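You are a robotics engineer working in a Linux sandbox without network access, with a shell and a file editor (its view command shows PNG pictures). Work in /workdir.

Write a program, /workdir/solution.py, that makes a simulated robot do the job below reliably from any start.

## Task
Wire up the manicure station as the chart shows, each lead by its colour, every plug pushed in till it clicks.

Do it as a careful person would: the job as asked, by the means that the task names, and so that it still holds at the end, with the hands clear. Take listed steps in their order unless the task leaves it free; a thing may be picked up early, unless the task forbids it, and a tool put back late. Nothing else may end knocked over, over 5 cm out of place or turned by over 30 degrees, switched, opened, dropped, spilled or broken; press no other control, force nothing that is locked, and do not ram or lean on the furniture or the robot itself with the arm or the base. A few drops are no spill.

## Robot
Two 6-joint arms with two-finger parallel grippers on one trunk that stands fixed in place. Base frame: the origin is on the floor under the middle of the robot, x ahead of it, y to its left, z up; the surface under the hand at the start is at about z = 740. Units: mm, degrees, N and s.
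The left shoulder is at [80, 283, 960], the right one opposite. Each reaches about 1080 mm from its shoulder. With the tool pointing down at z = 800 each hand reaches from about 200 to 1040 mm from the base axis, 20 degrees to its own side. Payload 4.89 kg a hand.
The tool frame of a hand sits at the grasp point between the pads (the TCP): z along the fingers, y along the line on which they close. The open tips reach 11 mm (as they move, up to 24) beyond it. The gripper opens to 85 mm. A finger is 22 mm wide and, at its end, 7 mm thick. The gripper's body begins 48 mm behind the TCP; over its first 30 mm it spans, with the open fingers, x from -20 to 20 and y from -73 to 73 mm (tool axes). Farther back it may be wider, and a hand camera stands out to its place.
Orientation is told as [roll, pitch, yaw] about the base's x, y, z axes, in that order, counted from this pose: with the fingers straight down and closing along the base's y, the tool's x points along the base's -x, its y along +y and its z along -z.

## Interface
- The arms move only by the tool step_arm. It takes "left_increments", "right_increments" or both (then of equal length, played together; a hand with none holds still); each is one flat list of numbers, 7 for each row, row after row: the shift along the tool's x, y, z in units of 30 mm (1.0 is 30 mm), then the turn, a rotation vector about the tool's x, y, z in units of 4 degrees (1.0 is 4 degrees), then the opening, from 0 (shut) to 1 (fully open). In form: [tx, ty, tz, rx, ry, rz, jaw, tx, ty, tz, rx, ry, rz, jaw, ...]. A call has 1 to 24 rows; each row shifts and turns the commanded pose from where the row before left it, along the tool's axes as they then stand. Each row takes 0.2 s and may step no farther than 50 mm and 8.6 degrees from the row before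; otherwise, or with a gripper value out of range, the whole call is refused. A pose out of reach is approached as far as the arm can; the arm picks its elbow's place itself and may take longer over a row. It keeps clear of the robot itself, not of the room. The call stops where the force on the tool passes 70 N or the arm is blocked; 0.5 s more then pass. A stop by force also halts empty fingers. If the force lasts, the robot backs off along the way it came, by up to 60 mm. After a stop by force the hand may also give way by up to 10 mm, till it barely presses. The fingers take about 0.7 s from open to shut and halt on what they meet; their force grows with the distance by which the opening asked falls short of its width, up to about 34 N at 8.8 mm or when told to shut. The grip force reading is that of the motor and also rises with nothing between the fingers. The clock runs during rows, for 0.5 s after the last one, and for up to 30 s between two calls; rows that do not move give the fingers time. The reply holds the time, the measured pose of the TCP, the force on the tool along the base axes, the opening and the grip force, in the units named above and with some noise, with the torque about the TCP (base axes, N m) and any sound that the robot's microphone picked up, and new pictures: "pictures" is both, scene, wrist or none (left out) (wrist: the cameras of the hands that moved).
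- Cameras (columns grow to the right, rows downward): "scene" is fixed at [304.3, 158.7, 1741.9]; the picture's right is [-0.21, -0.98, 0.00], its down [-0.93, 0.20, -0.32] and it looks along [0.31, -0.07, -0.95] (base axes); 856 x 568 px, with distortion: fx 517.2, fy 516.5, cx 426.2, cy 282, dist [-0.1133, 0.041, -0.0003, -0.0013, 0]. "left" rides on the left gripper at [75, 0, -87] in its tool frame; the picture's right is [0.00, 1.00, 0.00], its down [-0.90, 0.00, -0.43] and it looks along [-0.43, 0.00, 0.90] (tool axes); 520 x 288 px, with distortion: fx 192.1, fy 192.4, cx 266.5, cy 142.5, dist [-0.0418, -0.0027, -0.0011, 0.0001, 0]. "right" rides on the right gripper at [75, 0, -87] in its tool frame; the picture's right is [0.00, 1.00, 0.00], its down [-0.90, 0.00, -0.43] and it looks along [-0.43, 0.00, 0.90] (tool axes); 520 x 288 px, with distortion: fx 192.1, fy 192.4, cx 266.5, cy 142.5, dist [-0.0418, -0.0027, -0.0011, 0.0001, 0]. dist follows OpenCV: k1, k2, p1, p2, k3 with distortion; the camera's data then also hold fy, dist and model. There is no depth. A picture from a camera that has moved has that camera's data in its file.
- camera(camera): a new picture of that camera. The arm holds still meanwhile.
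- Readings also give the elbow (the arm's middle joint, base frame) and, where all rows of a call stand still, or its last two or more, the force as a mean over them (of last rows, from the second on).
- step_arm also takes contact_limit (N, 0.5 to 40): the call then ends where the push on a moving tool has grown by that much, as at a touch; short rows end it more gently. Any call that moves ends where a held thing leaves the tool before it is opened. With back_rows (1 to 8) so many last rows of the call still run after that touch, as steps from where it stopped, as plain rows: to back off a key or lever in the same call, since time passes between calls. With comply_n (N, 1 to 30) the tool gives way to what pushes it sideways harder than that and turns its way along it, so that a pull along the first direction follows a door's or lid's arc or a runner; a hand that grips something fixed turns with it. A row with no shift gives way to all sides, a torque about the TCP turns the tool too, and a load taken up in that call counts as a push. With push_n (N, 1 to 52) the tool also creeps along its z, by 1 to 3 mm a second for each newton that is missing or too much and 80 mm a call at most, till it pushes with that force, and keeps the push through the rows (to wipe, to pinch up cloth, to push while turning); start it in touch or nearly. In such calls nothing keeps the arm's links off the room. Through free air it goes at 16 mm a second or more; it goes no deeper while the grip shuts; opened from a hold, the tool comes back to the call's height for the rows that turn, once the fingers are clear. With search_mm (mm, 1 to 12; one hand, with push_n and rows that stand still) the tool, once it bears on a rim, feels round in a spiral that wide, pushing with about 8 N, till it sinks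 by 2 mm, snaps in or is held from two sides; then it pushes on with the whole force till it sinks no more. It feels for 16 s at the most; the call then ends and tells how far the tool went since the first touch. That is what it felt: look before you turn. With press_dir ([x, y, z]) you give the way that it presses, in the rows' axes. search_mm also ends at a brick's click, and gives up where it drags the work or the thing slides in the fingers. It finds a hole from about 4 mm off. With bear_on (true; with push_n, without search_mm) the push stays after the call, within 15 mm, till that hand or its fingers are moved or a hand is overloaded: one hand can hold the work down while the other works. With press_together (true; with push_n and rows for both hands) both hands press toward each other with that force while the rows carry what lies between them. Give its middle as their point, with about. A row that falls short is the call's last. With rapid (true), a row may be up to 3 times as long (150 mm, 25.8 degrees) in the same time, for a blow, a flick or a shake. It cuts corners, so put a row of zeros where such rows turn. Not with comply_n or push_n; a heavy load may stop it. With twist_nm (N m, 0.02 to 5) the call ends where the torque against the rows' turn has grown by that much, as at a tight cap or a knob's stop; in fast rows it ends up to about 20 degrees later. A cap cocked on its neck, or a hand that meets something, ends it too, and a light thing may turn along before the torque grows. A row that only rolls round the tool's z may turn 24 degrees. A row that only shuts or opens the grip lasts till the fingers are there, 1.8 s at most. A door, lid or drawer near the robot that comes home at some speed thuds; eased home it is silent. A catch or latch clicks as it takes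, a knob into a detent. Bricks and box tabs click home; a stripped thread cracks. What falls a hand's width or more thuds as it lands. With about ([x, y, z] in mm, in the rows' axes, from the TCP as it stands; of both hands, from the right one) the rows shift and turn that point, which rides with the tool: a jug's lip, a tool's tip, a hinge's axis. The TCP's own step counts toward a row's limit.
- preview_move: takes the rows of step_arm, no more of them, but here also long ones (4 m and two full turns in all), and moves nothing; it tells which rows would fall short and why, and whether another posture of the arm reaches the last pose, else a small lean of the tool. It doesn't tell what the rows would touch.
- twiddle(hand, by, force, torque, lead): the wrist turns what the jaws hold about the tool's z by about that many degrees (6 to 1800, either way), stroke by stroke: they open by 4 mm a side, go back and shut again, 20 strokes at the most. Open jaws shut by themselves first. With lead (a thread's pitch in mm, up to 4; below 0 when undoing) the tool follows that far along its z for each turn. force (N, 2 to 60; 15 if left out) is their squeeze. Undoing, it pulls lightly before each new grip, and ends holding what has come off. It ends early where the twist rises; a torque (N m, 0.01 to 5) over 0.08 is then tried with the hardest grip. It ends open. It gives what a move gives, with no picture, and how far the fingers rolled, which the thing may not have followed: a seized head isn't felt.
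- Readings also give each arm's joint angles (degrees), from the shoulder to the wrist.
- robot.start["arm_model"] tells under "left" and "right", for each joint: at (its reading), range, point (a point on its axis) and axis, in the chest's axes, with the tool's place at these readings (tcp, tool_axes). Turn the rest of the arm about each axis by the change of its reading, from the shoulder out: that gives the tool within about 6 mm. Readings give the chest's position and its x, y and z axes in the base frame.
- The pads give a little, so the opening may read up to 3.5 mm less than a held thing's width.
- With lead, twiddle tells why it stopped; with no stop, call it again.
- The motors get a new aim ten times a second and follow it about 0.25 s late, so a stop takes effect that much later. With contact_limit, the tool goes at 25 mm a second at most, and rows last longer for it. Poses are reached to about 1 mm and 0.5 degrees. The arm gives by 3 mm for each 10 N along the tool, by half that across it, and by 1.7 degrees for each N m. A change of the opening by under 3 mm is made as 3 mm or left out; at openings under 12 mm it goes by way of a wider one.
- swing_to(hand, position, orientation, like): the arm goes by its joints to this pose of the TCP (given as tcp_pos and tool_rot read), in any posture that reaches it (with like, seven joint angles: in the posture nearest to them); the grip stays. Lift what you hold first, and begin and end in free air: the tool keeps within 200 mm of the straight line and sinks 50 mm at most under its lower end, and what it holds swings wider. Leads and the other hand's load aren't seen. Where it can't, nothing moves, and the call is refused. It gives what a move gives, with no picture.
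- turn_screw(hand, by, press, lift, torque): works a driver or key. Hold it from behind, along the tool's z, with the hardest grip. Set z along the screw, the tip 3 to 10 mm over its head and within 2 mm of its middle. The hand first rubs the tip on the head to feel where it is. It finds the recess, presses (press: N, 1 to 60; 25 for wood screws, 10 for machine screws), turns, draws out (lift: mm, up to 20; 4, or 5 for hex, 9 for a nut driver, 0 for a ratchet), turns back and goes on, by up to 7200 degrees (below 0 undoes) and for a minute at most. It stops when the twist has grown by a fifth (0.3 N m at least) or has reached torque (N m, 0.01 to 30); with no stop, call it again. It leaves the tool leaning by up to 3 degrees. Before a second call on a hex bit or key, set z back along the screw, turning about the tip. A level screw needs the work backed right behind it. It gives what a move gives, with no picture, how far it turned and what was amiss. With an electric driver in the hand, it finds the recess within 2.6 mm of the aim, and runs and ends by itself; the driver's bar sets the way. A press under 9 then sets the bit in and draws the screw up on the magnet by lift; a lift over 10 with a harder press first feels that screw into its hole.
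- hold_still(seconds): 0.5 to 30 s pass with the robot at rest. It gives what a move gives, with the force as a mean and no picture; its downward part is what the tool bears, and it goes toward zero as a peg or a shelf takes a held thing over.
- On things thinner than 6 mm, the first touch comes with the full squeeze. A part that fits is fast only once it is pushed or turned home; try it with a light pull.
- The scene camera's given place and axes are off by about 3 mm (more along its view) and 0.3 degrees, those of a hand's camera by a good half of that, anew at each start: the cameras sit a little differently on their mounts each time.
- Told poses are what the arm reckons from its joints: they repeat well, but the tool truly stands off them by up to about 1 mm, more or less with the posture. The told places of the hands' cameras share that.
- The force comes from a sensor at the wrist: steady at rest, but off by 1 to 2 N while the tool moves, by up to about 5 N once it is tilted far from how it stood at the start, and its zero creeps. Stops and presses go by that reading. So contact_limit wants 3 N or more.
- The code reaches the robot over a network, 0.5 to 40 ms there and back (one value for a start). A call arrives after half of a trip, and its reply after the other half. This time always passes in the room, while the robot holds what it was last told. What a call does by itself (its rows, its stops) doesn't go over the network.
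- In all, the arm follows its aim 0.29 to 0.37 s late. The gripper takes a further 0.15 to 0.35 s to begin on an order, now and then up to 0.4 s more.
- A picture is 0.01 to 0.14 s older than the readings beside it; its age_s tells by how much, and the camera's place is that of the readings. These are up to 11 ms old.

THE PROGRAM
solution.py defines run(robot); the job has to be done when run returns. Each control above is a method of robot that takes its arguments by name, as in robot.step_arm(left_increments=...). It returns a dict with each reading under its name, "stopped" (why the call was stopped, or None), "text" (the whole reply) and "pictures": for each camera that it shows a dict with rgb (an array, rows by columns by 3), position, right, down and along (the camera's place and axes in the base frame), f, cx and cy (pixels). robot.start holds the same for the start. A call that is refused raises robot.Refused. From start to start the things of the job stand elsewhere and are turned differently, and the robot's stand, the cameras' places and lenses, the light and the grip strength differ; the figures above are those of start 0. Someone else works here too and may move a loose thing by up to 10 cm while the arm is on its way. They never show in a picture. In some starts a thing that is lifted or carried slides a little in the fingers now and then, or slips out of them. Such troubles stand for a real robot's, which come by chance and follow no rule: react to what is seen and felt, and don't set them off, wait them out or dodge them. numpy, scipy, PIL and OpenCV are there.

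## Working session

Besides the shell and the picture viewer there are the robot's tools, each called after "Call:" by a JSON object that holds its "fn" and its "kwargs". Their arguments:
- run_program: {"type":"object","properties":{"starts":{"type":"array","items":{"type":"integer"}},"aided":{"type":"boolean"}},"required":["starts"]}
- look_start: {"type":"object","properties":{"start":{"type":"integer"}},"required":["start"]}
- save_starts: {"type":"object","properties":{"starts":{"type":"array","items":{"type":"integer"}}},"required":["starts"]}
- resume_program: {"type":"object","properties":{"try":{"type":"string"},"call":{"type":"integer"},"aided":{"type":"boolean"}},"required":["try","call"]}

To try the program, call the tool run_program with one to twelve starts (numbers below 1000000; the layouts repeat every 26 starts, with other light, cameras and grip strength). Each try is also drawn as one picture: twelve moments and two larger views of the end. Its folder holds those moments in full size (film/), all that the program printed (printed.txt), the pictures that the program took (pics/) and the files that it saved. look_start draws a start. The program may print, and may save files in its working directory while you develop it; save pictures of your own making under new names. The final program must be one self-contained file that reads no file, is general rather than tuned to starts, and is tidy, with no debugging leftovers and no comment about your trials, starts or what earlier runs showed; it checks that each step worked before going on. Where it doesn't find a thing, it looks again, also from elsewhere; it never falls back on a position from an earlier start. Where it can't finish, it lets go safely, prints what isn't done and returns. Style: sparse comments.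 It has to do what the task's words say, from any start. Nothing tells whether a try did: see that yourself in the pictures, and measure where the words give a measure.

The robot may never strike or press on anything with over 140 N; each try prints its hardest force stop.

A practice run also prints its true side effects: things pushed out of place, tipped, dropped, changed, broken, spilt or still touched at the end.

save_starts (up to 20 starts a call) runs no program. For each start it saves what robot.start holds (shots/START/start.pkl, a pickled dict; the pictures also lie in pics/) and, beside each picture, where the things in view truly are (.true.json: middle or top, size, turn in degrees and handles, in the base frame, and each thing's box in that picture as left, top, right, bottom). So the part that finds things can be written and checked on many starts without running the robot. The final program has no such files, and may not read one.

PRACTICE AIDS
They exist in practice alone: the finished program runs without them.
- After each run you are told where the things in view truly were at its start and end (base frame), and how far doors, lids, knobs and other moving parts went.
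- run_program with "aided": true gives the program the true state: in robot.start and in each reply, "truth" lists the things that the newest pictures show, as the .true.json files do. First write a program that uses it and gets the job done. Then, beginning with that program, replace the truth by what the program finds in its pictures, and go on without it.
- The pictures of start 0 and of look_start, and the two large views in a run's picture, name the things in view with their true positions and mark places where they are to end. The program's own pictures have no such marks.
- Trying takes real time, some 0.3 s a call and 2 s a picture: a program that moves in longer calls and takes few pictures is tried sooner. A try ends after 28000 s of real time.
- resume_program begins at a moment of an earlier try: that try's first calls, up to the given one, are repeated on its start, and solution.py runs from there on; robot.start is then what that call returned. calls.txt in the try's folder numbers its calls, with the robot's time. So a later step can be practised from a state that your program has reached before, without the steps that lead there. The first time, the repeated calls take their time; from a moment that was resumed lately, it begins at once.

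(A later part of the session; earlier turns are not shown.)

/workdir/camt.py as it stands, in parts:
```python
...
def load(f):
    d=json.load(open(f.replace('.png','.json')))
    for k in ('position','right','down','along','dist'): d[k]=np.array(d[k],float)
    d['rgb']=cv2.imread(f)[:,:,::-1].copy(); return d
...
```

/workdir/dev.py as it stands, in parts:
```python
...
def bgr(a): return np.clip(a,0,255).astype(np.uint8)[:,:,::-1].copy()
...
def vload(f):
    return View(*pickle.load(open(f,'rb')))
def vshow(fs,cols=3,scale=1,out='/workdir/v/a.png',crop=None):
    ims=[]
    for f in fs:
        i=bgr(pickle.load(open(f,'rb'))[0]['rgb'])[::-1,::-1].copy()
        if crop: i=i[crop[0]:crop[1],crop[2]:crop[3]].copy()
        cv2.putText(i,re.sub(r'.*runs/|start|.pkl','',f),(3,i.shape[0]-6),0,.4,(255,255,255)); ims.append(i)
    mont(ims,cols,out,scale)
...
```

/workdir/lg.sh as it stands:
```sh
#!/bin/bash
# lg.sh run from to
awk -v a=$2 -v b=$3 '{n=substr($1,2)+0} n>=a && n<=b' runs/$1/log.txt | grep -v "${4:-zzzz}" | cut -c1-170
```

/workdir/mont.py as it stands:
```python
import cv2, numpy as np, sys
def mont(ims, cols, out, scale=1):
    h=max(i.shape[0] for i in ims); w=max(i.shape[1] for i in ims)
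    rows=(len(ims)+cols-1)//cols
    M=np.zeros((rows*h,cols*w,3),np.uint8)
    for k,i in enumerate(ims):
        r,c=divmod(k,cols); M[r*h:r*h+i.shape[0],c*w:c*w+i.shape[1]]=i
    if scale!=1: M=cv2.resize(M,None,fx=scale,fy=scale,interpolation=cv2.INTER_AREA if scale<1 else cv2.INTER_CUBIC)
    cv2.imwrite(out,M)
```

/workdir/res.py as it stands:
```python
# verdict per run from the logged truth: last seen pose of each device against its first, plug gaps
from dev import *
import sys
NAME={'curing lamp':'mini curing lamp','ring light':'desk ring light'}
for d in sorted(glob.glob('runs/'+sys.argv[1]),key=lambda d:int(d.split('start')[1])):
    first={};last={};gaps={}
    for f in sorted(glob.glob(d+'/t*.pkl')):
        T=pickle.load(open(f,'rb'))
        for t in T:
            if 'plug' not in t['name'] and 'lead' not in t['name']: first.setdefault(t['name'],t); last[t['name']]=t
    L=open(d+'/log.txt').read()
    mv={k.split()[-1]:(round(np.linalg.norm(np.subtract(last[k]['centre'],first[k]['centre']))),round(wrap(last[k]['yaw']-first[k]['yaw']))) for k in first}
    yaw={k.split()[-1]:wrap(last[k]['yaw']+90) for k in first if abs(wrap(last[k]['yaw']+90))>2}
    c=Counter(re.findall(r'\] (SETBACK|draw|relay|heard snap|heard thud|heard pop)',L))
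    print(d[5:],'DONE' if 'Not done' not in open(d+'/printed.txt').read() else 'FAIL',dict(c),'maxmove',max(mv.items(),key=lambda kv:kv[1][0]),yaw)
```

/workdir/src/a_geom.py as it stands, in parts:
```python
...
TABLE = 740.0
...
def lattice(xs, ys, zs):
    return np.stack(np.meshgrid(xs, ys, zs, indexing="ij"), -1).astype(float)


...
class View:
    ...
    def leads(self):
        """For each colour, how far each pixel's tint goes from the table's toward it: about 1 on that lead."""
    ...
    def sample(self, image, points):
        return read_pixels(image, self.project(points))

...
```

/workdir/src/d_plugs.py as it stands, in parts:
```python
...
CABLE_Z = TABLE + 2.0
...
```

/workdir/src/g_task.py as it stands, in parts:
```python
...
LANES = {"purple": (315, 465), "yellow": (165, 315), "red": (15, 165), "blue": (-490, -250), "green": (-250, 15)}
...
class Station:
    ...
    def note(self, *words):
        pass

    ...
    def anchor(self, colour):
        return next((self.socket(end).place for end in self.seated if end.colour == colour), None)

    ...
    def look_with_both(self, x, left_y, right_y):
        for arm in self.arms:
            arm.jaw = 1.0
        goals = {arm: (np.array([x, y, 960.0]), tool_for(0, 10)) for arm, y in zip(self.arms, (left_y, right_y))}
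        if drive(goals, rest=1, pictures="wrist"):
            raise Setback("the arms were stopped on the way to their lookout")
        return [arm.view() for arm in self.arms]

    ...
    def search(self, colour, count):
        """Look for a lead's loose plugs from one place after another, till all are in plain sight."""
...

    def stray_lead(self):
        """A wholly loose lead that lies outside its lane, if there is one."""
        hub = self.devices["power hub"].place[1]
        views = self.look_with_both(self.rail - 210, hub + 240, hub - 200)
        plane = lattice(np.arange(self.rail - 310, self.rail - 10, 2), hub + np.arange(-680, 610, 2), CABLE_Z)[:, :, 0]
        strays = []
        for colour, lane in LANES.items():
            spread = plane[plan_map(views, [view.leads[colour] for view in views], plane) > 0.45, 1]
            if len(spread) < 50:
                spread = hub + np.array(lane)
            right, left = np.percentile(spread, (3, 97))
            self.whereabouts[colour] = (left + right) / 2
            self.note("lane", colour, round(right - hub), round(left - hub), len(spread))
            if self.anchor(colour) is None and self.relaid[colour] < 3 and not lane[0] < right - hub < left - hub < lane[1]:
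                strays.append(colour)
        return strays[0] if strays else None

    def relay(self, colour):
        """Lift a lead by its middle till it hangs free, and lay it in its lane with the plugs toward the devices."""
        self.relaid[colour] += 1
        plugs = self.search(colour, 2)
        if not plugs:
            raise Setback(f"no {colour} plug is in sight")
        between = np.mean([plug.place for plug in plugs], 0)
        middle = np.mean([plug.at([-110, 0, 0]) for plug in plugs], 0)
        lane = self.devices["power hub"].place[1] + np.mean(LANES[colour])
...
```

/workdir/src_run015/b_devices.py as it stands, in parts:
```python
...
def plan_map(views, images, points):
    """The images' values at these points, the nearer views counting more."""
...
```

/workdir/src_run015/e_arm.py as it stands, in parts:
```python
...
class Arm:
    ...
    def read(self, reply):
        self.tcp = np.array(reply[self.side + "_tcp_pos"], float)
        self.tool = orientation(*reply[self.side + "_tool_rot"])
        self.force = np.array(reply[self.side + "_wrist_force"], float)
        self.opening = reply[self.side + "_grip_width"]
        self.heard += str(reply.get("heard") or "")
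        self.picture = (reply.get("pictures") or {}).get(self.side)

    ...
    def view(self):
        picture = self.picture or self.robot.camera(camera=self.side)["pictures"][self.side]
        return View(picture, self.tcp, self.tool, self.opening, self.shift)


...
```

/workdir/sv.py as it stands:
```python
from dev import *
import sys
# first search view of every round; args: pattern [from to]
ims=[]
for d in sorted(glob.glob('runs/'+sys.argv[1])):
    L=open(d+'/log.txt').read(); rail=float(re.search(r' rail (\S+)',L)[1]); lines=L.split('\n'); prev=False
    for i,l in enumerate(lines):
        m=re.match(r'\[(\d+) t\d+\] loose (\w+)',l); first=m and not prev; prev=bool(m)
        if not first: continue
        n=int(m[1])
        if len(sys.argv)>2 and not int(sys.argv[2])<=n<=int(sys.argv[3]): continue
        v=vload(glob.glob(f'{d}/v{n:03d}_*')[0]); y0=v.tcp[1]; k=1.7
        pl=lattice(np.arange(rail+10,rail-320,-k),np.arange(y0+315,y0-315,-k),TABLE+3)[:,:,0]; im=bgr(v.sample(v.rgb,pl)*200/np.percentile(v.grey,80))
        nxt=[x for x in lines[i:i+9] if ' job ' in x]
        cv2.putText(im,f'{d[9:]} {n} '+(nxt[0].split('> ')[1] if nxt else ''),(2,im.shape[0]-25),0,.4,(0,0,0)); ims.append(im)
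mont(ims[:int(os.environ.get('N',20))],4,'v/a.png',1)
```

Call:
{"fn": "run_program", "kwargs": {"starts": [78,81,83,85,86,87,88,91,93,95,98,99], "aided": true}}

```text
start 78: the program ran to its end; ended at 724 s after 446 calls; force stops 0; side effects: none; picture: runs/016_start78/film.png
truly, at the start (base frame, mm): purple lead middle [502.0, 138.0, 743.0]; purple plug middle [593.0, 213.0, 746.0], turned -70.0 degrees; purple plug middle [620.0, 138.0, 746.0], turned -70.0 degrees; yellow lead middle [465.0, 298.0, 742.0]; yellow plug middle [565.0, 361.0, 746.0], turned -78.0 degrees; yellow plug middle [582.0, 283.0, 746.0], turned -78.0 degrees; green lead middle [466.0, 9.0, 742.0]; green plug middle [579.0, 38.0, 747.0], turned -96.0 degrees; green plug middle [575.0, -42.0, 746.0], turned -96.0 degrees; red lead middle [561.0, 15.0, 743.0]; red plug middle [676.0, 44.0, 746.0], turned -96.0 degrees; red plug middle [668.0, -35.0, 746.0], turned -95.0 degrees; blue lead middle [525.0, -191.0, 743.0]; blue plug middle [651.0, -171.0, 746.0], turned -99.0 degrees; blue plug middle [639.0, -250.0, 746.0], turned -99.0 degrees; desk ring light middle [805.0, 245.0, 861.0], turned -90.0 degrees
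truly, at the end (base frame, mm): purple lead middle [633.0, 239.0, 754.0]; purple plug middle [737.0, 338.0, 770.0], turned -91.0 degrees; purple plug middle [737.0, 148.0, 770.0], turned -91.0 degrees; yellow lead middle [627.0, 172.0, 753.0]; yellow plug middle [735.0, 245.0, 770.0], turned -90.0 degrees; yellow plug middle [736.0, 108.0, 770.0], turned -90.0 degrees; green lead middle [629.0, 10.0, 753.0]; green plug middle [737.0, 68.0, 770.0], turned -90.0 degrees; green plug middle [737.0, -65.0, 770.0], turned -90.0 degrees; red lead middle [633.0, -76.0, 754.0]; red plug middle [736.0, 28.0, 770.0], turned -90.0 degrees; red plug middle [736.0, -169.0, 770.0], turned -90.0 degrees; blue lead middle [627.0, -283.0, 754.0]; blue plug middle [747.0, -226.0, 770.0], turned -90.0 degrees; blue plug middle [747.0, -337.0, 770.0], turned -90.0 degrees; desk ring light middle [806.0, 245.0, 861.0], turned -90.0 degrees
setbacks 0 draws 1 calls 446 sim 723.8 real 788

start 81: the program ran to its end; ended at 583 s after 382 calls; force stops 0; side effects: none; picture: runs/016_start81/film.png
truly, at the start (base frame, mm): purple lead middle [657.0, 226.0, 743.0]; purple plug middle [774.0, 210.0, 746.0], turned -117.0 degrees; purple plug middle [737.0, 140.0, 746.0], turned -118.0 degrees; yellow lead middle [632.0, 337.0, 742.0]; yellow plug middle [742.0, 380.0, 746.0], turned -88.0 degrees; yellow plug middle [745.0, 300.0, 746.0], turned -89.0 degrees; green lead middle [676.0, -100.0, 743.0]; green plug middle [772.0, -31.0, 746.0], turned -74.0 degrees; green plug middle [794.0, -107.0, 746.0], turned -74.0 degrees; red lead middle [676.0, 34.0, 743.0]; red plug middle [778.0, 94.0, 746.0], turned -79.0 degrees; red plug middle [792.0, 16.0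, 746.0], turned -79.0 degrees; blue lead middle [578.0, -203.0, 738.0]; blue plug middle [703.0, -178.0, 746.0], turned -97.0 degrees; blue plug middle [694.0, -257.0, 746.0], turned -97.0 degrees
truly, at the end (base frame, mm): purple lead middle [783.0, 239.0, 754.0]; purple plug middle [886.0, 343.0, 770.0], turned -88.0 degrees; purple plug middle [887.0, 148.0, 770.0], turned -90.0 degrees; yellow lead middle [778.0, 169.0, 753.0]; yellow plug middle [887.0, 245.0, 770.0], turned -90.0 degrees; yellow plug middle [887.0, 107.0, 770.0], turned -90.0 degrees; green lead middle [777.0, 2.0, 754.0]; green plug middle [887.0, 67.0, 770.0], turned -90.0 degrees; green plug middle [885.0, -60.0, 770.0], turned -90.0 degrees; red lead middle [782.0, -73.0, 754.0]; red plug middle [886.0, 27.0, 770.0], turned -90.0 degrees; red plug middle [886.0, -163.0, 770.0], turned -90.0 degrees; blue lead middle [776.0, -264.0, 754.0]; blue plug middle [897.0, -219.0, 770.0], turned -90.0 degrees; blue plug middle [896.0, -314.0, 770.0], turned -90.0 degrees
setbacks 0 draws 0 calls 382 sim 582.5 real 643

start 83: the program ran to its end; ended at 619 s after 388 calls; force stops 0; side effects: none; picture: runs/016_start83/film.png
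truly, at the start (base frame, mm): purple lead middle [597.0, 189.0, 743.0]; purple plug middle [716.0, 202.0, 746.0], turned -103.0 degrees; purple plug middle [695.0, 125.0, 747.0], turned -103.0 degrees; yellow lead middle [614.0, 315.0, 743.0]; yellow plug middle [722.0, 363.0, 746.0], turned -86.0 degrees; yellow plug middle [727.0, 283.0, 746.0], turned -86.0 degrees; green lead middle [626.0, -45.0, 743.0]; green plug middle [743.0, -55.0, 746.0], turned -115.0 degrees; green plug middle [710.0, -127.0, 746.0], turned -115.0 degrees; red lead middle [696.0, 98.0, 743.0]; red plug middle [806.0, 139.0, 746.0], turned -89.0 degrees; red plug middle [807.0, 59.0, 746.0], turned -90.0 degrees; blue lead middle [635.0, -207.0, 743.0]; blue plug middle [761.0, -227.0, 746.0], turned -117.0 degrees; blue plug middle [725.0, -298.0, 746.0], turned -117.0 degrees; drill unit middle [891.0, -191.0, 770.0], turned -88.0 degrees
truly, at the end (base frame, mm): purple lead middle [733.0, 246.0, 754.0]; purple plug middle [836.0, 350.0, 770.0], turned -90.0 degrees; purple plug middle [836.0, 150.0, 770.0], turned -91.0 degrees; yellow lead middle [728.0, 172.0, 753.0]; yellow plug middle [836.0, 244.0, 770.0], turned -90.0 degrees; yellow plug middle [836.0, 110.0, 770.0], turned -90.0 degrees; green lead middle [728.0, 1.0, 753.0]; green plug middle [836.0, 69.0, 770.0], turned -89.0 degrees; green plug middle [836.0, -68.0, 770.0], turned -90.0 degrees; red lead middle [732.0, -72.0, 754.0]; red plug middle [835.0, 30.0, 770.0], turned -90.0 degrees; red plug middle [837.0, -161.0, 770.0], turned -90.0 degrees; blue lead middle [726.0, -274.0, 754.0]; blue plug middle [847.0, -218.0, 770.0], turned -90.0 degrees; blue plug middle [846.0, -328.0, 770.0], turned -91.0 degrees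; desk ring light middle [906.0, 245.0, 861.0], turned -90.0 degrees
setbacks 0 draws 0 calls 388 sim 618.8 real 682

start 85: the program ran to its end; ended at 625 s after 398 calls; force stops 0; side effects: none; picture: runs/016_start85/film.png
truly, at the start (base frame, mm): purple lead middle [700.0, 206.0, 743.0]; purple plug middle [818.0, 200.0, 746.0], turned -113.0 degrees; purple plug middle [787.0, 126.0, 746.0], turned -113.0 degrees; yellow lead middle [722.0, 329.0, 743.0]; yellow plug middle [838.0, 353.0, 746.0], turned -98.0 degrees; yellow plug middle [827.0, 274.0, 746.0], turned -98.0 degrees; green lead middle [733.0, -84.0, 744.0]; green plug middle [851.0, -81.0, 746.0], turned -108.0 degrees; green plug middle [826.0, -157.0, 746.0], turned -107.0 degrees; red lead middle [709.0, -37.0, 743.0]; red plug middle [785.0, 45.0, 746.0], turned -63.0 degrees; red plug middle [831.0, -19.0, 747.0], turned -68.0 degrees; blue lead middle [640.0, -332.0, 743.0]; blue plug middle [729.0, -241.0, 746.0], turned -63.0 degrees; blue plug middle [766.0, -312.0, 746.0], turned -63.0 degrees; mini curing lamp middle [934.0, 339.0, 778.0], turned -91.0 degrees
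truly, at the end (base frame, mm): purple lead middle [782.0, 192.0, 754.0]; purple plug middle [887.0, 294.0, 770.0], turned -89.0 degrees; purple plug middle [886.0, 102.0, 770.0], turned -90.0 degrees; yellow lead middle [777.0, 122.0, 753.0]; yellow plug middle [886.0, 195.0, 770.0], turned -90.0 degrees; yellow plug middle [886.0, 62.0, 770.0], turned -90.0 degrees; green lead middle [799.0, -47.0, 758.0]; green plug middle [887.0, 21.0, 770.0], turned 91.0 degrees; green plug middle [886.0, -117.0, 770.0], turned 90.0 degrees; red lead middle [783.0, -119.0, 755.0]; red plug middle [886.0, -18.0, 770.0], turned -90.0 degrees; red plug middle [887.0, -217.0, 770.0], turned -90.0 degrees; blue lead middle [776.0, -330.0, 754.0]; blue plug middle [895.0, -273.0, 770.0], turned -90.0 degrees; blue plug middle [896.0, -379.0, 770.0], turned -90.0 degrees
setbacks 0 draws 1 calls 398 sim 625.3 real 695

start 86: the program ran to its end; ended at 584 s after 390 calls; force stops 0; side effects: none; picture: runs/016_start86/film.png
truly, at the start (base frame, mm): purple lead middle [684.0, 126.0, 743.0]; purple plug middle [801.0, 143.0, 746.0], turned -103.0 degrees; purple plug middle [785.0, 64.0, 746.0], turned -102.0 degrees; yellow lead middle [574.0, 182.0, 743.0]; yellow plug middle [652.0, 269.0, 746.0], turned -62.0 degrees; yellow plug middle [695.0, 193.0, 747.0], turned -67.0 degrees; green lead middle [653.0, -186.0, 743.0]; green plug middle [755.0, -126.0, 746.0], turned -79.0 degrees; green plug middle [770.0, -204.0, 746.0], turned -79.0 degrees; red lead middle [624.0, -6.0, 743.0]; red plug middle [739.0, 24.0, 746.0], turned -95.0 degrees; red plug middle [732.0, -56.0, 746.0], turned -95.0 degrees; blue lead middle [594.0, -343.0, 743.0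]; blue plug middle [721.0, -324.0, 746.0], turned -100.0 degrees; blue plug middle [707.0, -403.0, 746.0], turned -100.0 degrees; drill unit middle [888.0, -288.0, 770.0], turned -89.0 degrees
truly, at the end (base frame, mm): purple lead middle [732.0, 137.0, 754.0]; purple plug middle [836.0, 237.0, 770.0], turned -90.0 degrees; purple plug middle [837.0, 47.0, 770.0], turned -90.0 degrees; yellow lead middle [728.0, 71.0, 753.0]; yellow plug middle [837.0, 145.0, 770.0], turned -90.0 degrees; yellow plug middle [836.0, 7.0, 770.0], turned -90.0 degrees; green lead middle [728.0, -102.0, 754.0]; green plug middle [837.0, -34.0, 770.0], turned -90.0 degrees; green plug middle [836.0, -168.0, 770.0], turned -90.0 degrees; red lead middle [732.0, -172.0, 754.0]; red plug middle [837.0, -74.0, 770.0], turned -89.0 degrees; red plug middle [836.0, -260.0, 770.0], turned -90.0 degrees; blue lead middle [727.0, -375.0, 754.0]; blue plug middle [846.0, -316.0, 770.0], turned -90.0 degrees; blue plug middle [847.0, -430.0, 770.0], turned -90.0 degrees; mini curing lamp middle [906.0, 285.0, 778.0], turned -90.0 degrees
setbacks 0 draws 0 calls 390 sim 583.8 real 650

start 87: the program ran to its end; ended at 561 s after 366 calls; force stops 0; side effects: none; picture: runs/016_start87/film.png
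truly, at the start (base frame, mm): purple lead middle [547.0, 117.0, 743.0]; purple plug middle [651.0, 173.0, 746.0], turned -82.0 degrees; purple plug middle [663.0, 93.0, 746.0], turned -82.0 degrees; yellow lead middle [520.0, 258.0, 743.0]; yellow plug middle [633.0, 294.0, 746.0], turned -92.0 degrees; yellow plug middle [630.0, 214.0, 746.0], turned -92.0 degrees; green lead middle [532.0, -151.0, 744.0]; green plug middle [645.0, -148.0, 746.0], turned -108.0 degrees; green plug middle [630.0, -222.0, 746.0], turned -111.0 degrees; red lead middle [515.0, -53.0, 744.0]; red plug middle [622.0, 12.0, 746.0], turned -75.0 degrees; red plug middle [623.0, -66.0, 746.0], turned -73.0 degrees; blue lead middle [467.0, -324.0, 742.0]; blue plug middle [595.0, -314.0, 746.0], turned -103.0 degrees; blue plug middle [576.0, -392.0, 746.0], turned -103.0 degrees; mini curing lamp middle [805.0, 285.0, 778.0], turned -90.0 degrees
truly, at the end (base frame, mm): purple lead middle [633.0, 138.0, 754.0]; purple plug middle [736.0, 239.0, 770.0], turned -91.0 degrees; purple plug middle [737.0, 43.0, 770.0], turned -91.0 degrees; yellow lead middle [628.0, 70.0, 753.0]; yellow plug middle [737.0, 145.0, 770.0], turned -90.0 degrees; yellow plug middle [736.0, 3.0, 770.0], turned -91.0 degrees; green lead middle [627.0, -103.0, 753.0]; green plug middle [735.0, -37.0, 770.0], turned -90.0 degrees; green plug middle [737.0, -165.0, 770.0], turned -90.0 degrees; red lead middle [632.0, -177.0, 754.0]; red plug middle [736.0, -77.0, 770.0], turned -90.0 degrees; red plug middle [737.0, -267.0, 770.0], turned -90.0 degrees; blue lead middle [626.0, -369.0, 754.0]; blue plug middle [746.0, -323.0, 770.0], turned -90.0 degrees; blue plug middle [746.0, -410.0, 770.0], turned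 -90.0 degrees; mini curing lamp middle [806.0, 285.0, 778.0], turned -90.0 degrees
setbacks 0 draws 0 calls 366 sim 560.6 real 629

start 88: the program ran to its end; ended at 841 s after 506 calls; force stops 0; side effects: none; picture: runs/016_start88/film.png
truly, at the start (base frame, mm): purple lead middle [691.0, 140.0, 743.0]; purple plug middle [780.0, 218.0, 746.0], turned -68.0 degrees; purple plug middle [809.0, 144.0, 746.0], turned -68.0 degrees; yellow lead middle [688.0, 394.0, 743.0]; yellow plug middle [804.0, 374.0, 746.0], turned -120.0 degrees; yellow plug middle [765.0, 304.0, 746.0], turned -120.0 degrees; green lead middle [617.0, -88.0, 742.0]; green plug middle [716.0, -23.0, 746.0], turned -77.0 degrees; green plug middle [735.0, -101.0, 746.0], turned -77.0 degrees; red lead middle [666.0, 22.0, 743.0]; red plug middle [770.0, 80.0, 746.0], turned -81.0 degrees; red plug middle [783.0, 1.0, 746.0], turned -81.0 degrees; blue lead middle [647.0, -211.0, 743.0]; blue plug middle [769.0, -172.0, 746.0], turned -91.0 degrees; blue plug middle [768.0, -252.0, 746.0], turned -91.0 degrees; drill unit middle [935.0, -248.0, 770.0], turned -91.0 degrees
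truly, at the end (base frame, mm): purple lead middle [783.0, 188.0, 754.0]; purple plug middle [887.0, 289.0, 769.0], turned -91.0 degrees; purple plug middle [887.0, 95.0, 770.0], turned -91.0 degrees; yellow lead middle [778.0, 120.0, 753.0]; yellow plug middle [886.0, 195.0, 770.0], turned -90.0 degrees; yellow plug middle [887.0, 55.0, 770.0], turned -90.0 degrees; green lead middle [777.0, -50.0, 753.0]; green plug middle [886.0, 15.0, 770.0], turned -89.0 degrees; green plug middle [885.0, -112.0, 770.0], turned -89.0 degrees; red lead middle [783.0, -128.0, 754.0]; red plug middle [887.0, -25.0, 770.0], turned -90.0 degrees; red plug middle [887.0, -220.0, 770.0], turned -91.0 degrees; blue lead middle [776.0, -318.0, 754.0]; blue plug middle [897.0, -277.0, 770.0], turned -90.0 degrees; blue plug middle [896.0, -365.0, 770.0], turned -90.0 degrees
setbacks 0 draws 0 calls 506 sim 841.0 real 926

start 91: the program ran to its end; ended at 594 s after 384 calls; force stops 0; side effects: none; picture: runs/016_start91/film.png
truly, at the start (base frame, mm): purple lead middle [601.0, 110.0, 743.0]; purple plug middle [718.0, 115.0, 746.0], turned -106.0 degrees; purple plug middle [696.0, 40.0, 746.0], turned -107.0 degrees; yellow lead middle [581.0, 158.0, 743.0]; yellow plug middle [653.0, 252.0, 746.0], turned -57.0 degrees; yellow plug middle [696.0, 185.0, 747.0], turned -57.0 degrees; green lead middle [661.0, -201.0, 744.0]; green plug middle [778.0, -188.0, 746.0], turned -104.0 degrees; green plug middle [759.0, -266.0, 746.0], turned -103.0 degrees; red lead middle [661.0, -109.0, 743.0]; red plug middle [759.0, -43.0, 746.0], turned -76.0 degrees; red plug middle [779.0, -121.0, 747.0], turned -76.0 degrees; blue lead middle [626.0, -339.0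, 743.0]; blue plug middle [751.0, -311.0, 746.0], turned -96.0 degrees; blue plug middle [743.0, -391.0, 746.0], turned -96.0 degrees; drill unit middle [890.0, -296.0, 770.0], turned -83.0 degrees
truly, at the end (base frame, mm): purple lead middle [733.0, 143.0, 754.0]; purple plug middle [836.0, 248.0, 770.0], turned -89.0 degrees; purple plug middle [836.0, 46.0, 770.0], turned -90.0 degrees; yellow lead middle [728.0, 71.0, 753.0]; yellow plug middle [836.0, 145.0, 770.0], turned -90.0 degrees; yellow plug middle [836.0, 6.0, 770.0], turned -90.0 degrees; green lead middle [728.0, -103.0, 753.0]; green plug middle [837.0, -34.0, 770.0], turned -90.0 degrees; green plug middle [835.0, -171.0, 770.0], turned -90.0 degrees; red lead middle [732.0, -172.0, 754.0]; red plug middle [836.0, -74.0, 770.0], turned -90.0 degrees; red plug middle [837.0, -261.0, 770.0], turned -91.0 degrees; blue lead middle [726.0, -373.0, 754.0]; blue plug middle [846.0, -317.0, 770.0], turned -90.0 degrees; blue plug middle [847.0, -425.0, 770.0], turned -90.0 degrees; mini curing lamp middle [906.0, 296.0, 778.0], turned -90.0 degrees
setbacks 0 draws 0 calls 384 sim 594.3 real 667

start 93: the program ran to its end; ended at 579 s after 376 calls; force stops 0; side effects: none; picture: runs/016_start93/film.png
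truly, at the start (base frame, mm): purple lead middle [721.0, 184.0, 743.0]; purple plug middle [840.0, 185.0, 746.0], turned -109.0 degrees; purple plug middle [813.0, 109.0, 746.0], turned -109.0 degrees; yellow lead middle [688.0, 243.0, 744.0]; yellow plug middle [781.0, 316.0, 746.0], turned -71.0 degrees; yellow plug middle [807.0, 241.0, 747.0], turned -71.0 degrees; green lead middle [738.0, -106.0, 743.0]; green plug middle [853.0, -81.0, 746.0], turned -97.0 degrees; green plug middle [843.0, -160.0, 746.0], turned -97.0 degrees; red lead middle [674.0, 79.0, 743.0]; red plug middle [789.0, 50.0, 746.0], turned -124.0 degrees; red plug middle [744.0, -16.0, 746.0], turned -124.0 degrees; blue lead middle [685.0, -392.0, 743.0]; blue plug middle [777.0, -303.0, 746.0], turned -65.0 degrees; blue plug middle [812.0, -376.0, 746.0], turned -65.0 degrees; mini curing lamp middle [955.0, 335.0, 778.0], turned -90.0 degrees
truly, at the end (base frame, mm): purple lead middle [781.0, 188.0, 755.0]; purple plug middle [886.0, 288.0, 770.0], turned -90.0 degrees; purple plug middle [886.0, 100.0, 770.0], turned -90.0 degrees; yellow lead middle [778.0, 121.0, 757.0]; yellow plug middle [886.0, 60.0, 770.0], turned 90.0 degrees; yellow plug middle [886.0, 194.0, 770.0], turned 90.0 degrees; green lead middle [777.0, -43.0, 754.0]; green plug middle [887.0, 20.0, 770.0], turned -90.0 degrees; green plug middle [885.0, -105.0, 770.0], turned -91.0 degrees; red lead middle [783.0, -125.0, 754.0]; red plug middle [886.0, -20.0, 770.0], turned -90.0 degrees; red plug middle [886.0, -221.0, 770.0], turned -91.0 degrees; blue lead middle [776.0, -317.0, 755.0]; blue plug middle [897.0, -277.0, 770.0], turned -90.0 degrees; blue plug middle [896.0, -361.0, 770.0], turned -89.0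 degrees
setbacks 0 draws 0 calls 376 sim 578.9 real 647

start 95: the program ran to its end; ended at 589 s after 380 calls; force stops 0; side effects: none; picture: runs/016_start95/film.png
truly, at the start (base frame, mm): purple lead middle [611.0, 270.0, 743.0]; purple plug middle [727.0, 295.0, 746.0], turned -98.0 degrees; purple plug middle [716.0, 215.0, 746.0], turned -98.0 degrees; yellow lead middle [660.0, 419.0, 743.0]; yellow plug middle [769.0, 466.0, 746.0], turned -86.0 degrees; yellow plug middle [774.0, 386.0, 746.0], turned -86.0 degrees; green lead middle [647.0, -54.0, 743.0]; green plug middle [753.0, -1.0, 746.0], turned -83.0 degrees; green plug middle [762.0, -80.0, 746.0], turned -83.0 degrees; red lead middle [667.0, 167.0, 743.0]; red plug middle [783.0, 205.0, 746.0], turned -96.0 degrees; red plug middle [774.0, 126.0, 746.0], turned -96.0 degrees; blue lead middle [609.0, -238.0, 743.0]; blue plug middle [722.0, -179.0, 746.0], turned -80.0 degrees; blue plug middle [736.0, -258.0, 746.0], turned -80.0 degrees
truly, at the end (base frame, mm): purple lead middle [734.0, 294.0, 754.0]; purple plug middle [835.0, 402.0, 770.0], turned -89.0 degrees; purple plug middle [837.0, 196.0, 770.0], turned -90.0 degrees; yellow lead middle [728.0, 221.0, 753.0]; yellow plug middle [836.0, 295.0, 770.0], turned -90.0 degrees; yellow plug middle [837.0, 156.0, 770.0], turned -90.0 degrees; green lead middle [728.0, 44.0, 754.0]; green plug middle [837.0, 116.0, 770.0], turned -90.0 degrees; green plug middle [836.0, -24.0, 770.0], turned -90.0 degrees; red lead middle [732.0, -29.0, 754.0]; red plug middle [836.0, 76.0, 770.0], turned -90.0 degrees; red plug middle [836.0, -117.0, 770.0], turned -90.0 degrees; blue lead middle [727.0, -225.0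, 754.0]; blue plug middle [847.0, -173.0, 770.0], turned -90.0 degrees; blue plug middle [847.0, -272.0, 770.0], turned -90.0 degrees; desk ring light middle [906.0, 295.0, 861.0], turned -90.0 degrees
setbacks 0 draws 0 calls 380 sim 589.1 real 656

start 98: the program ran to its end; ended at 586 s after 377 calls; force stops 0; side effects: none; picture: runs/016_start98/film.png
truly, at the start (base frame, mm): purple lead middle [596.0, 220.0, 743.0]; purple plug middle [682.0, 300.0, 746.0], turned -67.0 degrees; purple plug middle [714.0, 226.0, 746.0], turned -67.0 degrees; yellow lead middle [613.0, 373.0, 743.0]; yellow plug middle [715.0, 432.0, 746.0], turned -80.0 degrees; yellow plug middle [730.0, 354.0, 746.0], turned -80.0 degrees; green lead middle [537.0, -6.0, 743.0]; green plug middle [655.0, 2.0, 746.0], turned -106.0 degrees; green plug middle [633.0, -75.0, 746.0], turned -106.0 degrees; red lead middle [605.0, 70.0, 743.0]; red plug middle [705.0, 98.0, 746.0], turned -79.0 degrees; red plug middle [721.0, 20.0, 746.0], turned -79.0 degrees; blue lead middle [576.0, -239.0, 743.0]; blue plug middle [685.0, -172.0, 746.0], turned -77.0 degrees; blue plug middle [704.0, -250.0, 746.0], turned -77.0 degrees; drill unit middle [834.0, -137.0, 770.0], turned -87.0 degrees
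truly, at the end (base frame, mm): purple lead middle [681.0, 290.0, 753.0]; purple plug middle [785.0, 388.0, 769.0], turned -91.0 degrees; purple plug middle [786.0, 199.0, 770.0], turned -90.0 degrees; yellow lead middle [678.0, 222.0, 753.0]; yellow plug middle [786.0, 295.0, 770.0], turned -90.0 degrees; yellow plug middle [787.0, 160.0, 769.0], turned -90.0 degrees; green lead middle [678.0, 50.0, 753.0]; green plug middle [786.0, 119.0, 770.0], turned -89.0 degrees; green plug middle [787.0, -20.0, 770.0], turned -90.0 degrees; red lead middle [682.0, -6.0, 755.0]; red plug middle [786.0, 79.0, 770.0], turned -90.0 degrees; red plug middle [787.0, -106.0, 770.0], turned -90.0 degrees; blue lead middle [676.0, -218.0, 754.0]; blue plug middle [797.0, -162.0, 770.0], turned -90.0 degrees; blue plug middle [796.0, -270.0, 770.0], turned -90.0 degrees; desk ring light middle [856.0, 295.0, 861.0], turned -90.0 degrees
setbacks 0 draws 0 calls 377 sim 586.2 real 649

start 99: the program ran to its end; ended at 610 s after 396 calls; force stops 0; side effects: none; picture: runs/016_start99/film.png
truly, at the start (base frame, mm): purple lead middle [670.0, 72.0, 743.0]; purple plug middle [786.0, 95.0, 746.0], turned -99.0 degrees; purple plug middle [774.0, 15.0, 746.0], turned -99.0 degrees; yellow lead middle [632.0, 117.0, 744.0]; yellow plug middle [749.0, 134.0, 746.0], turned -101.0 degrees; yellow plug middle [734.0, 56.0, 746.0], turned -101.0 degrees; green lead middle [646.0, -282.0, 743.0]; green plug middle [750.0, -227.0, 746.0], turned -82.0 degrees; green plug middle [761.0, -307.0, 746.0], turned -82.0 degrees; red lead middle [644.0, -87.0, 743.0]; red plug middle [762.0, -99.0, 746.0], turned -116.0 degrees; red plug middle [727.0, -171.0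, 746.0], turned -116.0 degrees; blue lead middle [573.0, -395.0, 742.0]; blue plug middle [697.0, -363.0, 746.0], turned -94.0 degrees; blue plug middle [692.0, -443.0, 746.0], turned -94.0 degrees; drill unit middle [892.0, -352.0, 770.0], turned -97.0 degrees
truly, at the end (base frame, mm): purple lead middle [733.0, 85.0, 754.0]; purple plug middle [836.0, 189.0, 770.0], turned -90.0 degrees; purple plug middle [836.0, -11.0, 770.0], turned -91.0 degrees; yellow lead middle [728.0, 17.0, 753.0]; yellow plug middle [836.0, 95.0, 770.0], turned -90.0 degrees; yellow plug middle [835.0, -51.0, 770.0], turned -90.0 degrees; green lead middle [727.0, -158.0, 753.0]; green plug middle [836.0, -91.0, 770.0], turned -90.0 degrees; green plug middle [836.0, -221.0, 770.0], turned -90.0 degrees; red lead middle [733.0, -235.0, 754.0]; red plug middle [836.0, -131.0, 770.0], turned -90.0 degrees; red plug middle [835.0, -329.0, 770.0], turned -92.0 degrees; blue lead middle [726.0, -432.0, 754.0]; blue plug middle [847.0, -385.0, 770.0], turned -90.0 degrees; blue plug middle [847.0, -472.0, 770.0], turned -90.0 degrees; mini curing lamp middle [906.0, 236.0, 778.0], turned -90.0 degrees
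setbacks 0 draws 0 calls 396 sim 609.7 real 674
```

```bash
cd /workdir; python res.py '016*'; grep -h "relay\|thud" runs/016_start88/log.txt runs/016_start78/log.txt| cut -c1-100; grep -h "gap" runs/016_start85/log.txt runs/016_start93/log.txt | grep "green\|yellow"; N=12 python sv.py 016_start88 0 330; cp v/a.png v/b.png; python - <<'E'
from dev import *
import glob
fs=[]
for s,k in ((85,-4),(93,-5)):
    g=sorted(glob.glob(f'runs/016_start{s}/v*.pkl')); fs.append(g[k])
vshow(fs,2,1.4,'v/c.png')
a=cv2.imread('v/b.png'); c=cv2.imread('v/c.png'); w=max(a.shape[1],c.shape[1])
cv2.imwrite('v/a.png',np.vstack([np.pad(x,((0,0),(0,w-x.shape[1]),(0,0))) for x in (a,c)]))
E
```

```text
016_start78 DONE {'relay': 5, 'heard snap': 10, 'draw': 1} maxmove ('hub', (18, -4)) {}
016_start81 DONE {'relay': 3, 'heard snap': 10} maxmove ('hub', (26, 2)) {}
016_start83 DONE {'relay': 3, 'heard snap': 10} maxmove ('shaker', (34, 2)) {}
016_start85 DONE {'relay': 3, 'heard snap': 10, 'draw': 1} maxmove ('lamp', (21, 2)) {}
016_start86 DONE {'relay': 3, 'heard snap': 10} maxmove ('shaker', (23, 0)) {}
016_start87 DONE {'relay': 3, 'heard snap': 10} maxmove ('hub', (41, 3)) {}
016_start88 DONE {'relay': 8, 'heard snap': 10} maxmove ('shaker', (36, -10)) {}
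016_start91 DONE {'relay': 3, 'heard snap': 10} maxmove ('shaker', (27, -3)) {}
016_start93 DONE {'relay': 3, 'heard snap': 10} maxmove ('pedal', (16, -6)) {}
016_start95 DONE {'relay': 3, 'heard snap': 10} maxmove ('shaker', (35, 4)) {}
016_start98 DONE {'relay': 2, 'heard snap': 10} maxmove ('unit', (22, -3)) {}
016_start99 DONE {'relay': 4, 'heard snap': 10} maxmove ('hub', (25, 3)) {}
[55 t94] relay purple 2 [629.2 108.7 764.6] -71
[76 t134] relay yellow 34 [648.6 447.  764.6] 30
[98 t175] relay purple 8 [666.9 291.8 764.6] -53
[119 t215] relay yellow 34 [638.7 421.9 764.6] -75
[140 t254] relay purple 2 [669.4 311.6 764.6] -68
[161 t294] relay yellow 2 [570.9 383.4 758.4] 85
[185 t341] relay red 2 [597.4  17.5 764.6] 85
[210 t386] relay blue 2 [ 576.7 -218.2  758.8] 94
[49 t82] relay purple 2 [438.9 107.9 759.6] -75
[70 t124] relay yellow 2 [398.5 277.  754.2] -80
[93 t167] relay red 2 [493.   26.9 764.6] 71
[115 t206] relay blue 2 [ 456.5 -172.7  764.6] 77
[209 t351] relay red 2 [448.4 200.4 764.6] 64
[388 t606] gap yellow ring light POWER 0.7 0.88
[390 t609] gap green power hub SHAKER 1.8 0.98
[390 t609] gap yellow power hub LIGHT 2.3 0.97
[392 t616] gap green polish shaker POWER -0.6 0.92
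[366 t559] gap yellow ring light POWER -0.3 0.87
[368 t566] gap green power hub SHAKER 2.0 0.99
[368 t566] gap yellow power hub LIGHT 2.4 0.96
[371 t571] gap green polish shaker POWER 0.5 0.93
```

View /workdir/v/a.png

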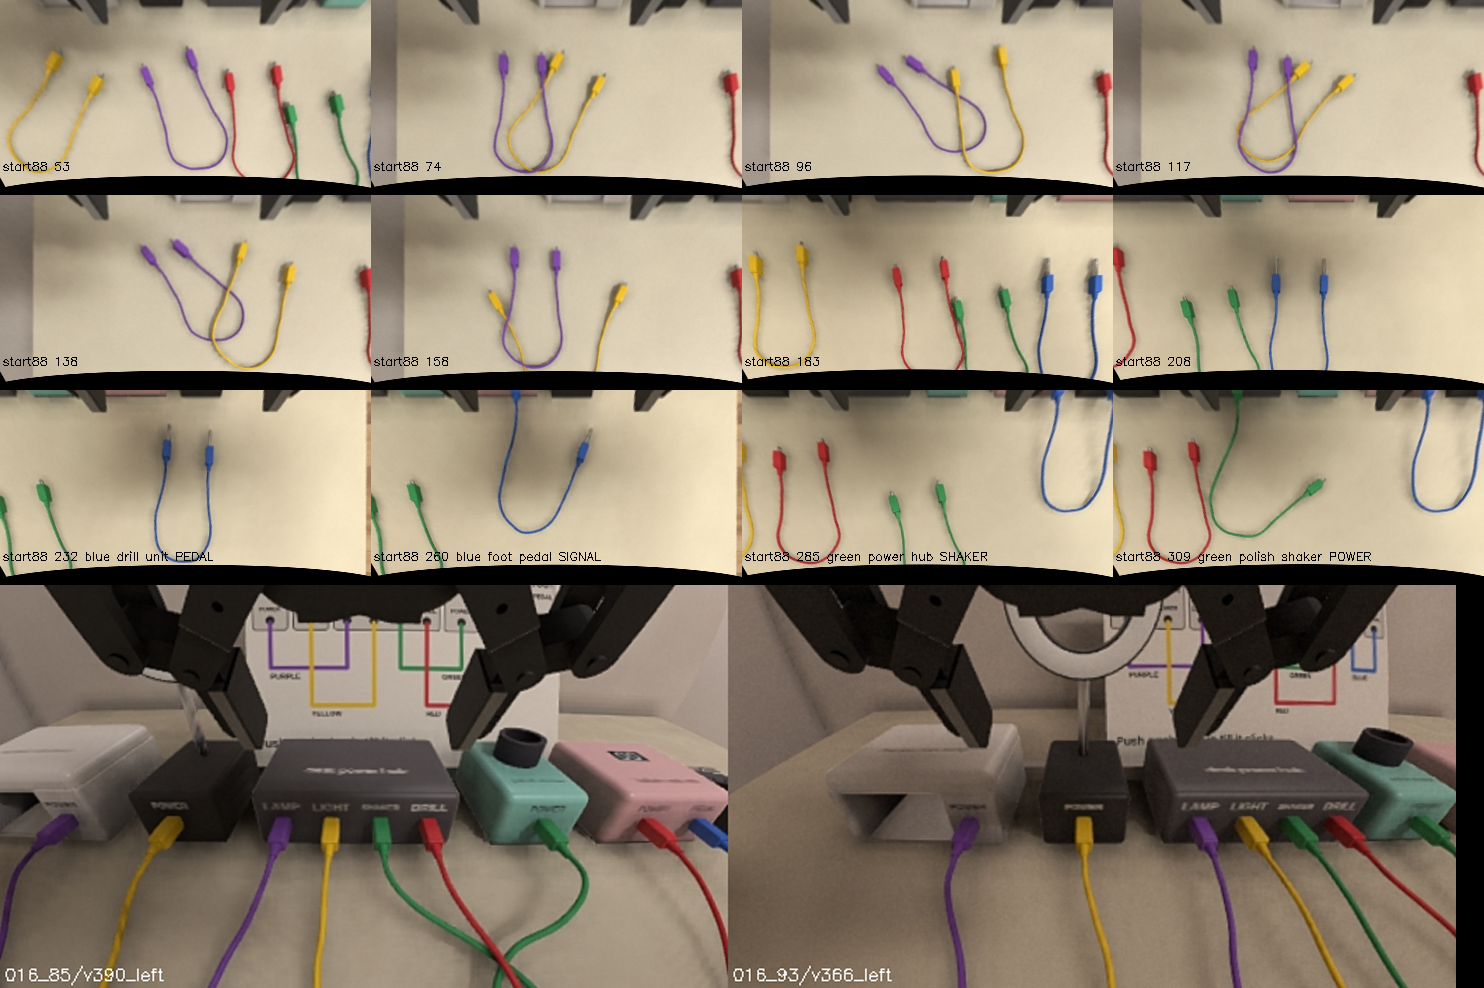

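```bash
cd /workdir && python - <<'E'
p='src/g_task.py'; s=open(p).read()
a=s.index("    def stray_lead"); b=s.index("    def relay")
s=s[:a]+'''    def stray_lead(self):
        """A wholly loose lead that lies outside its lane, if there is one; those with an empty lane come first."""
        hub = self.devices["power hub"].place[1]
        views = self.look_with_both(self.rail - 210, hub + 240, hub - 200)
        plane = lattice(np.arange(self.rail - 310, self.rail - 10, 2), hub + np.arange(-680, 610, 2), CABLE_Z)[:, :, 0]
        spreads = {colour: plane[plan_map(views, [view.leads[colour] for view in views], plane) > 0.45, 1] - hub
                   for colour in LANES}
        strays = {}
        for colour, lane in LANES.items():
            right, left = np.percentile(spreads[colour] if len(spreads[colour]) > 50 else lane, (3, 97))
            self.whereabouts[colour] = hub + (left + right) / 2
            self.note("lane", colour, round(right), round(left), len(spreads[colour]))
            if self.anchor(colour) is None and self.relaid[colour] < 3 and not lane[0] < right < left < lane[1]:
                others = np.concatenate([spread for other, spread in spreads.items() if other != colour])
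                strays[colour] = np.sum(np.abs(others - np.mean(lane)) < 55) // 30
        return min(strays, key=strays.get, default=None)

'''+s[b:]
open(p,'w').write(s)
E
./lg.sh 016_start87 0 60 "lane" | head -30; python - <<'E'
from dev import *
seen=set()
for d in sorted(glob.glob('runs/01[2-6]_start*')):
    s=int(d.split('start')[1])%26
    if s in seen or not os.path.exists(d+'/log.txt'): continue
    seen.add(s); L=open(d+'/log.txt').read(); rail=float(re.search(r' rail (\S+)',L)[1])
    print(s,[(m[1].split()[-1],round(rail-float(m[2])),round(float(m[4]))) for m in list(re.finditer(r'device (.*) <(\S+),(\S+) (\S+) s',L))[:6] if rail-float(m[2])>25])
E
```

```text
[3 t6] device curing lamp <751.7,286.5 -0.8 s0.66>
[3 t6] device ring light <750.5,145.8 -0.1 s0.74>
[3 t6] device power hub <709.9,-12.8 -3.0 s0.69>
[3 t6] device polish shaker <749.9,-163.4 2.6 s0.63>
[3 t6] device drill unit <750.0,-292.8 -0.0 s0.53>
[3 t6] device foot pedal <741.4,-404.1 -1.3 s0.63>
[3 t6] rail 751.1837654409225
[5 t19] inspect power hub <710.8,-14.1 -2.6 s0.88>
[10 t27] pushed power hub [751.4 -17.4 769.2] [-30.1  -4.3  10.4]
[13 t30] inspect power hub <751.9,-17.7 -0.2 s0.89>
[16 t35] inspect polish shaker <751.0,-164.4 -0.1 s0.92>
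[19 t39] inspect foot pedal <742.9,-407.1 -1.5 s0.82>
[25 t47] pushed foot pedal [ 751.6 -411.1  766.2] [-28.3  -2.6   5.8]
[28 t50] inspect foot pedal <751.6,-409.8 0.2 s0.84>
[32 t57] loose purple [<651.0,173.6 9.4 s0.85>, <662.2,94.4 6.2 s0.79>]
[34 t59] relay purple 2 [479.8 101.  764.6] -84
[37 t65] down 15 [ 0.   0.1 -0.1] [-0.1 -0.1  0.9]
[38 t66] shut 3.6
[52 t96] loose yellow [<632.0,295.1 -1.0 s0.81>, <628.4,215.5 -3.2 s0.80>]
[54 t98] relay yellow 2 [451.1 253.9 764.6] 86
[59 t106] down 15 [-0.6  0.1  0.5] [ 0.3 -0.1  0.6]
[60 t107] shut 3.2
0 []
10 [('shaker', 33, 9)]
11 []
16 []
17 [('shaker', 33, -2)]
19 [('lamp', 300, 0)]
20 []
21 [('hub', 26, -2)]
22 [('shaker', 28, 4)]
25 []
5 [('shaker', 32, -1)]
7 []
2 []
3 []
4 []
12 []
14 [('shaker', 35, -1)]
18 []
23 []
24 []
8 []
9 [('hub', 41, -3)]
13 []
15 []
```

```bash
cd /workdir && python - <<'E'
from dev import *
ims=[]
for f in ('runs/011_start1/v001_left.pkl','runs/011_start1/v002_left.pkl'):
    v=vload(f)
    pl=lattice(np.arange(1400,800,-1.0),np.arange(760,60,-1.0),TABLE)[:,:,0]; im=bgr(v.sample(v.rgb,pl)*1.2)
    for x in range(800,1401,50): cv2.line(im,(0,1400-x),(12,1400-x),(0,0,255)); cv2.putText(im,str(x),(14,1404-x),0,.4,(0,0,255))
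    for y in range(100,760,50): cv2.line(im,(760-y,590),(760-y,600),(0,0,255)); cv2.putText(im,str(y),(748-y,585),0,.4,(0,0,255))
    ims.append(im)
cv2.imwrite('v/a.png',np.hstack(ims))
E
grep -n "stopped\|SETBACK\|curing" runs/011_start1/log.txt | head; python - <<'E'
import pickle,glob
for f in sorted(glob.glob('/workdir/runs/011_start1/t*.pkl')):
    T=pickle.load(open(f,'rb'))
    L=[t for t in T if 'lamp' in t['name']]
    if L: print(f,L[0]); break
print({t['name'] for f in glob.glob('/workdir/runs/011_start1/t*.pkl') for t in pickle.load(open(f,'rb'))})
E
```

```text
1:[3 t5] device curing lamp <978.0,328.0 0.0 s0.61>
83:[140 t214] job <692.9,169.7 6.9 s0.78> purple curing lamp POWER
84:[144 t220] stopped stopped in row 2 (left hand): the force on the tool passed its limit at 80 N (the readings are from after the 
85:[144 t220] SETBACK the left arm was stopped: stopped in row 2 (left hand): the force on the tool passed its limit at 80 N (the readings are from after the stop); the commanded pose is now the measured one
89:[145 t223] job <692.7,169.0 6.7 s0.80> purple curing lamp POWER
90:[149 t229] stopped stopped in row 2 (left hand): the force on the tool passed its limit at 82 N (the readings are from after the 
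91:[149 t229] SETBACK the left arm was stopped: stopped in row 2 (left hand): the force on the tool passed its limit at 82 N (the readings are from after the stop); the commanded pose is now the measured one
176:[298 t455] job <712.4,127.1 5.1 s0.81> purple curing lamp POWER
177:[302 t461] stopped stopped in row 2 (left hand): the force on the tool passed its limit at 78 N (the readings are from after the 
178:[302 t461] SETBACK the left arm was stopped: stopped in row 2 (left hand): the force on the tool passed its limit at 78 N (the readings are from after the stop); the commanded pose is now the measured one
{'blue plug', 'power hub', 'red plug', 'desk ring light', 'polish shaker', 'yellow plug', 'purple lead', 'foot pedal', 'drill unit', 'yellow lead', 'purple plug', 'red lead', 'green lead', 'blue lead', 'green plug'}
```

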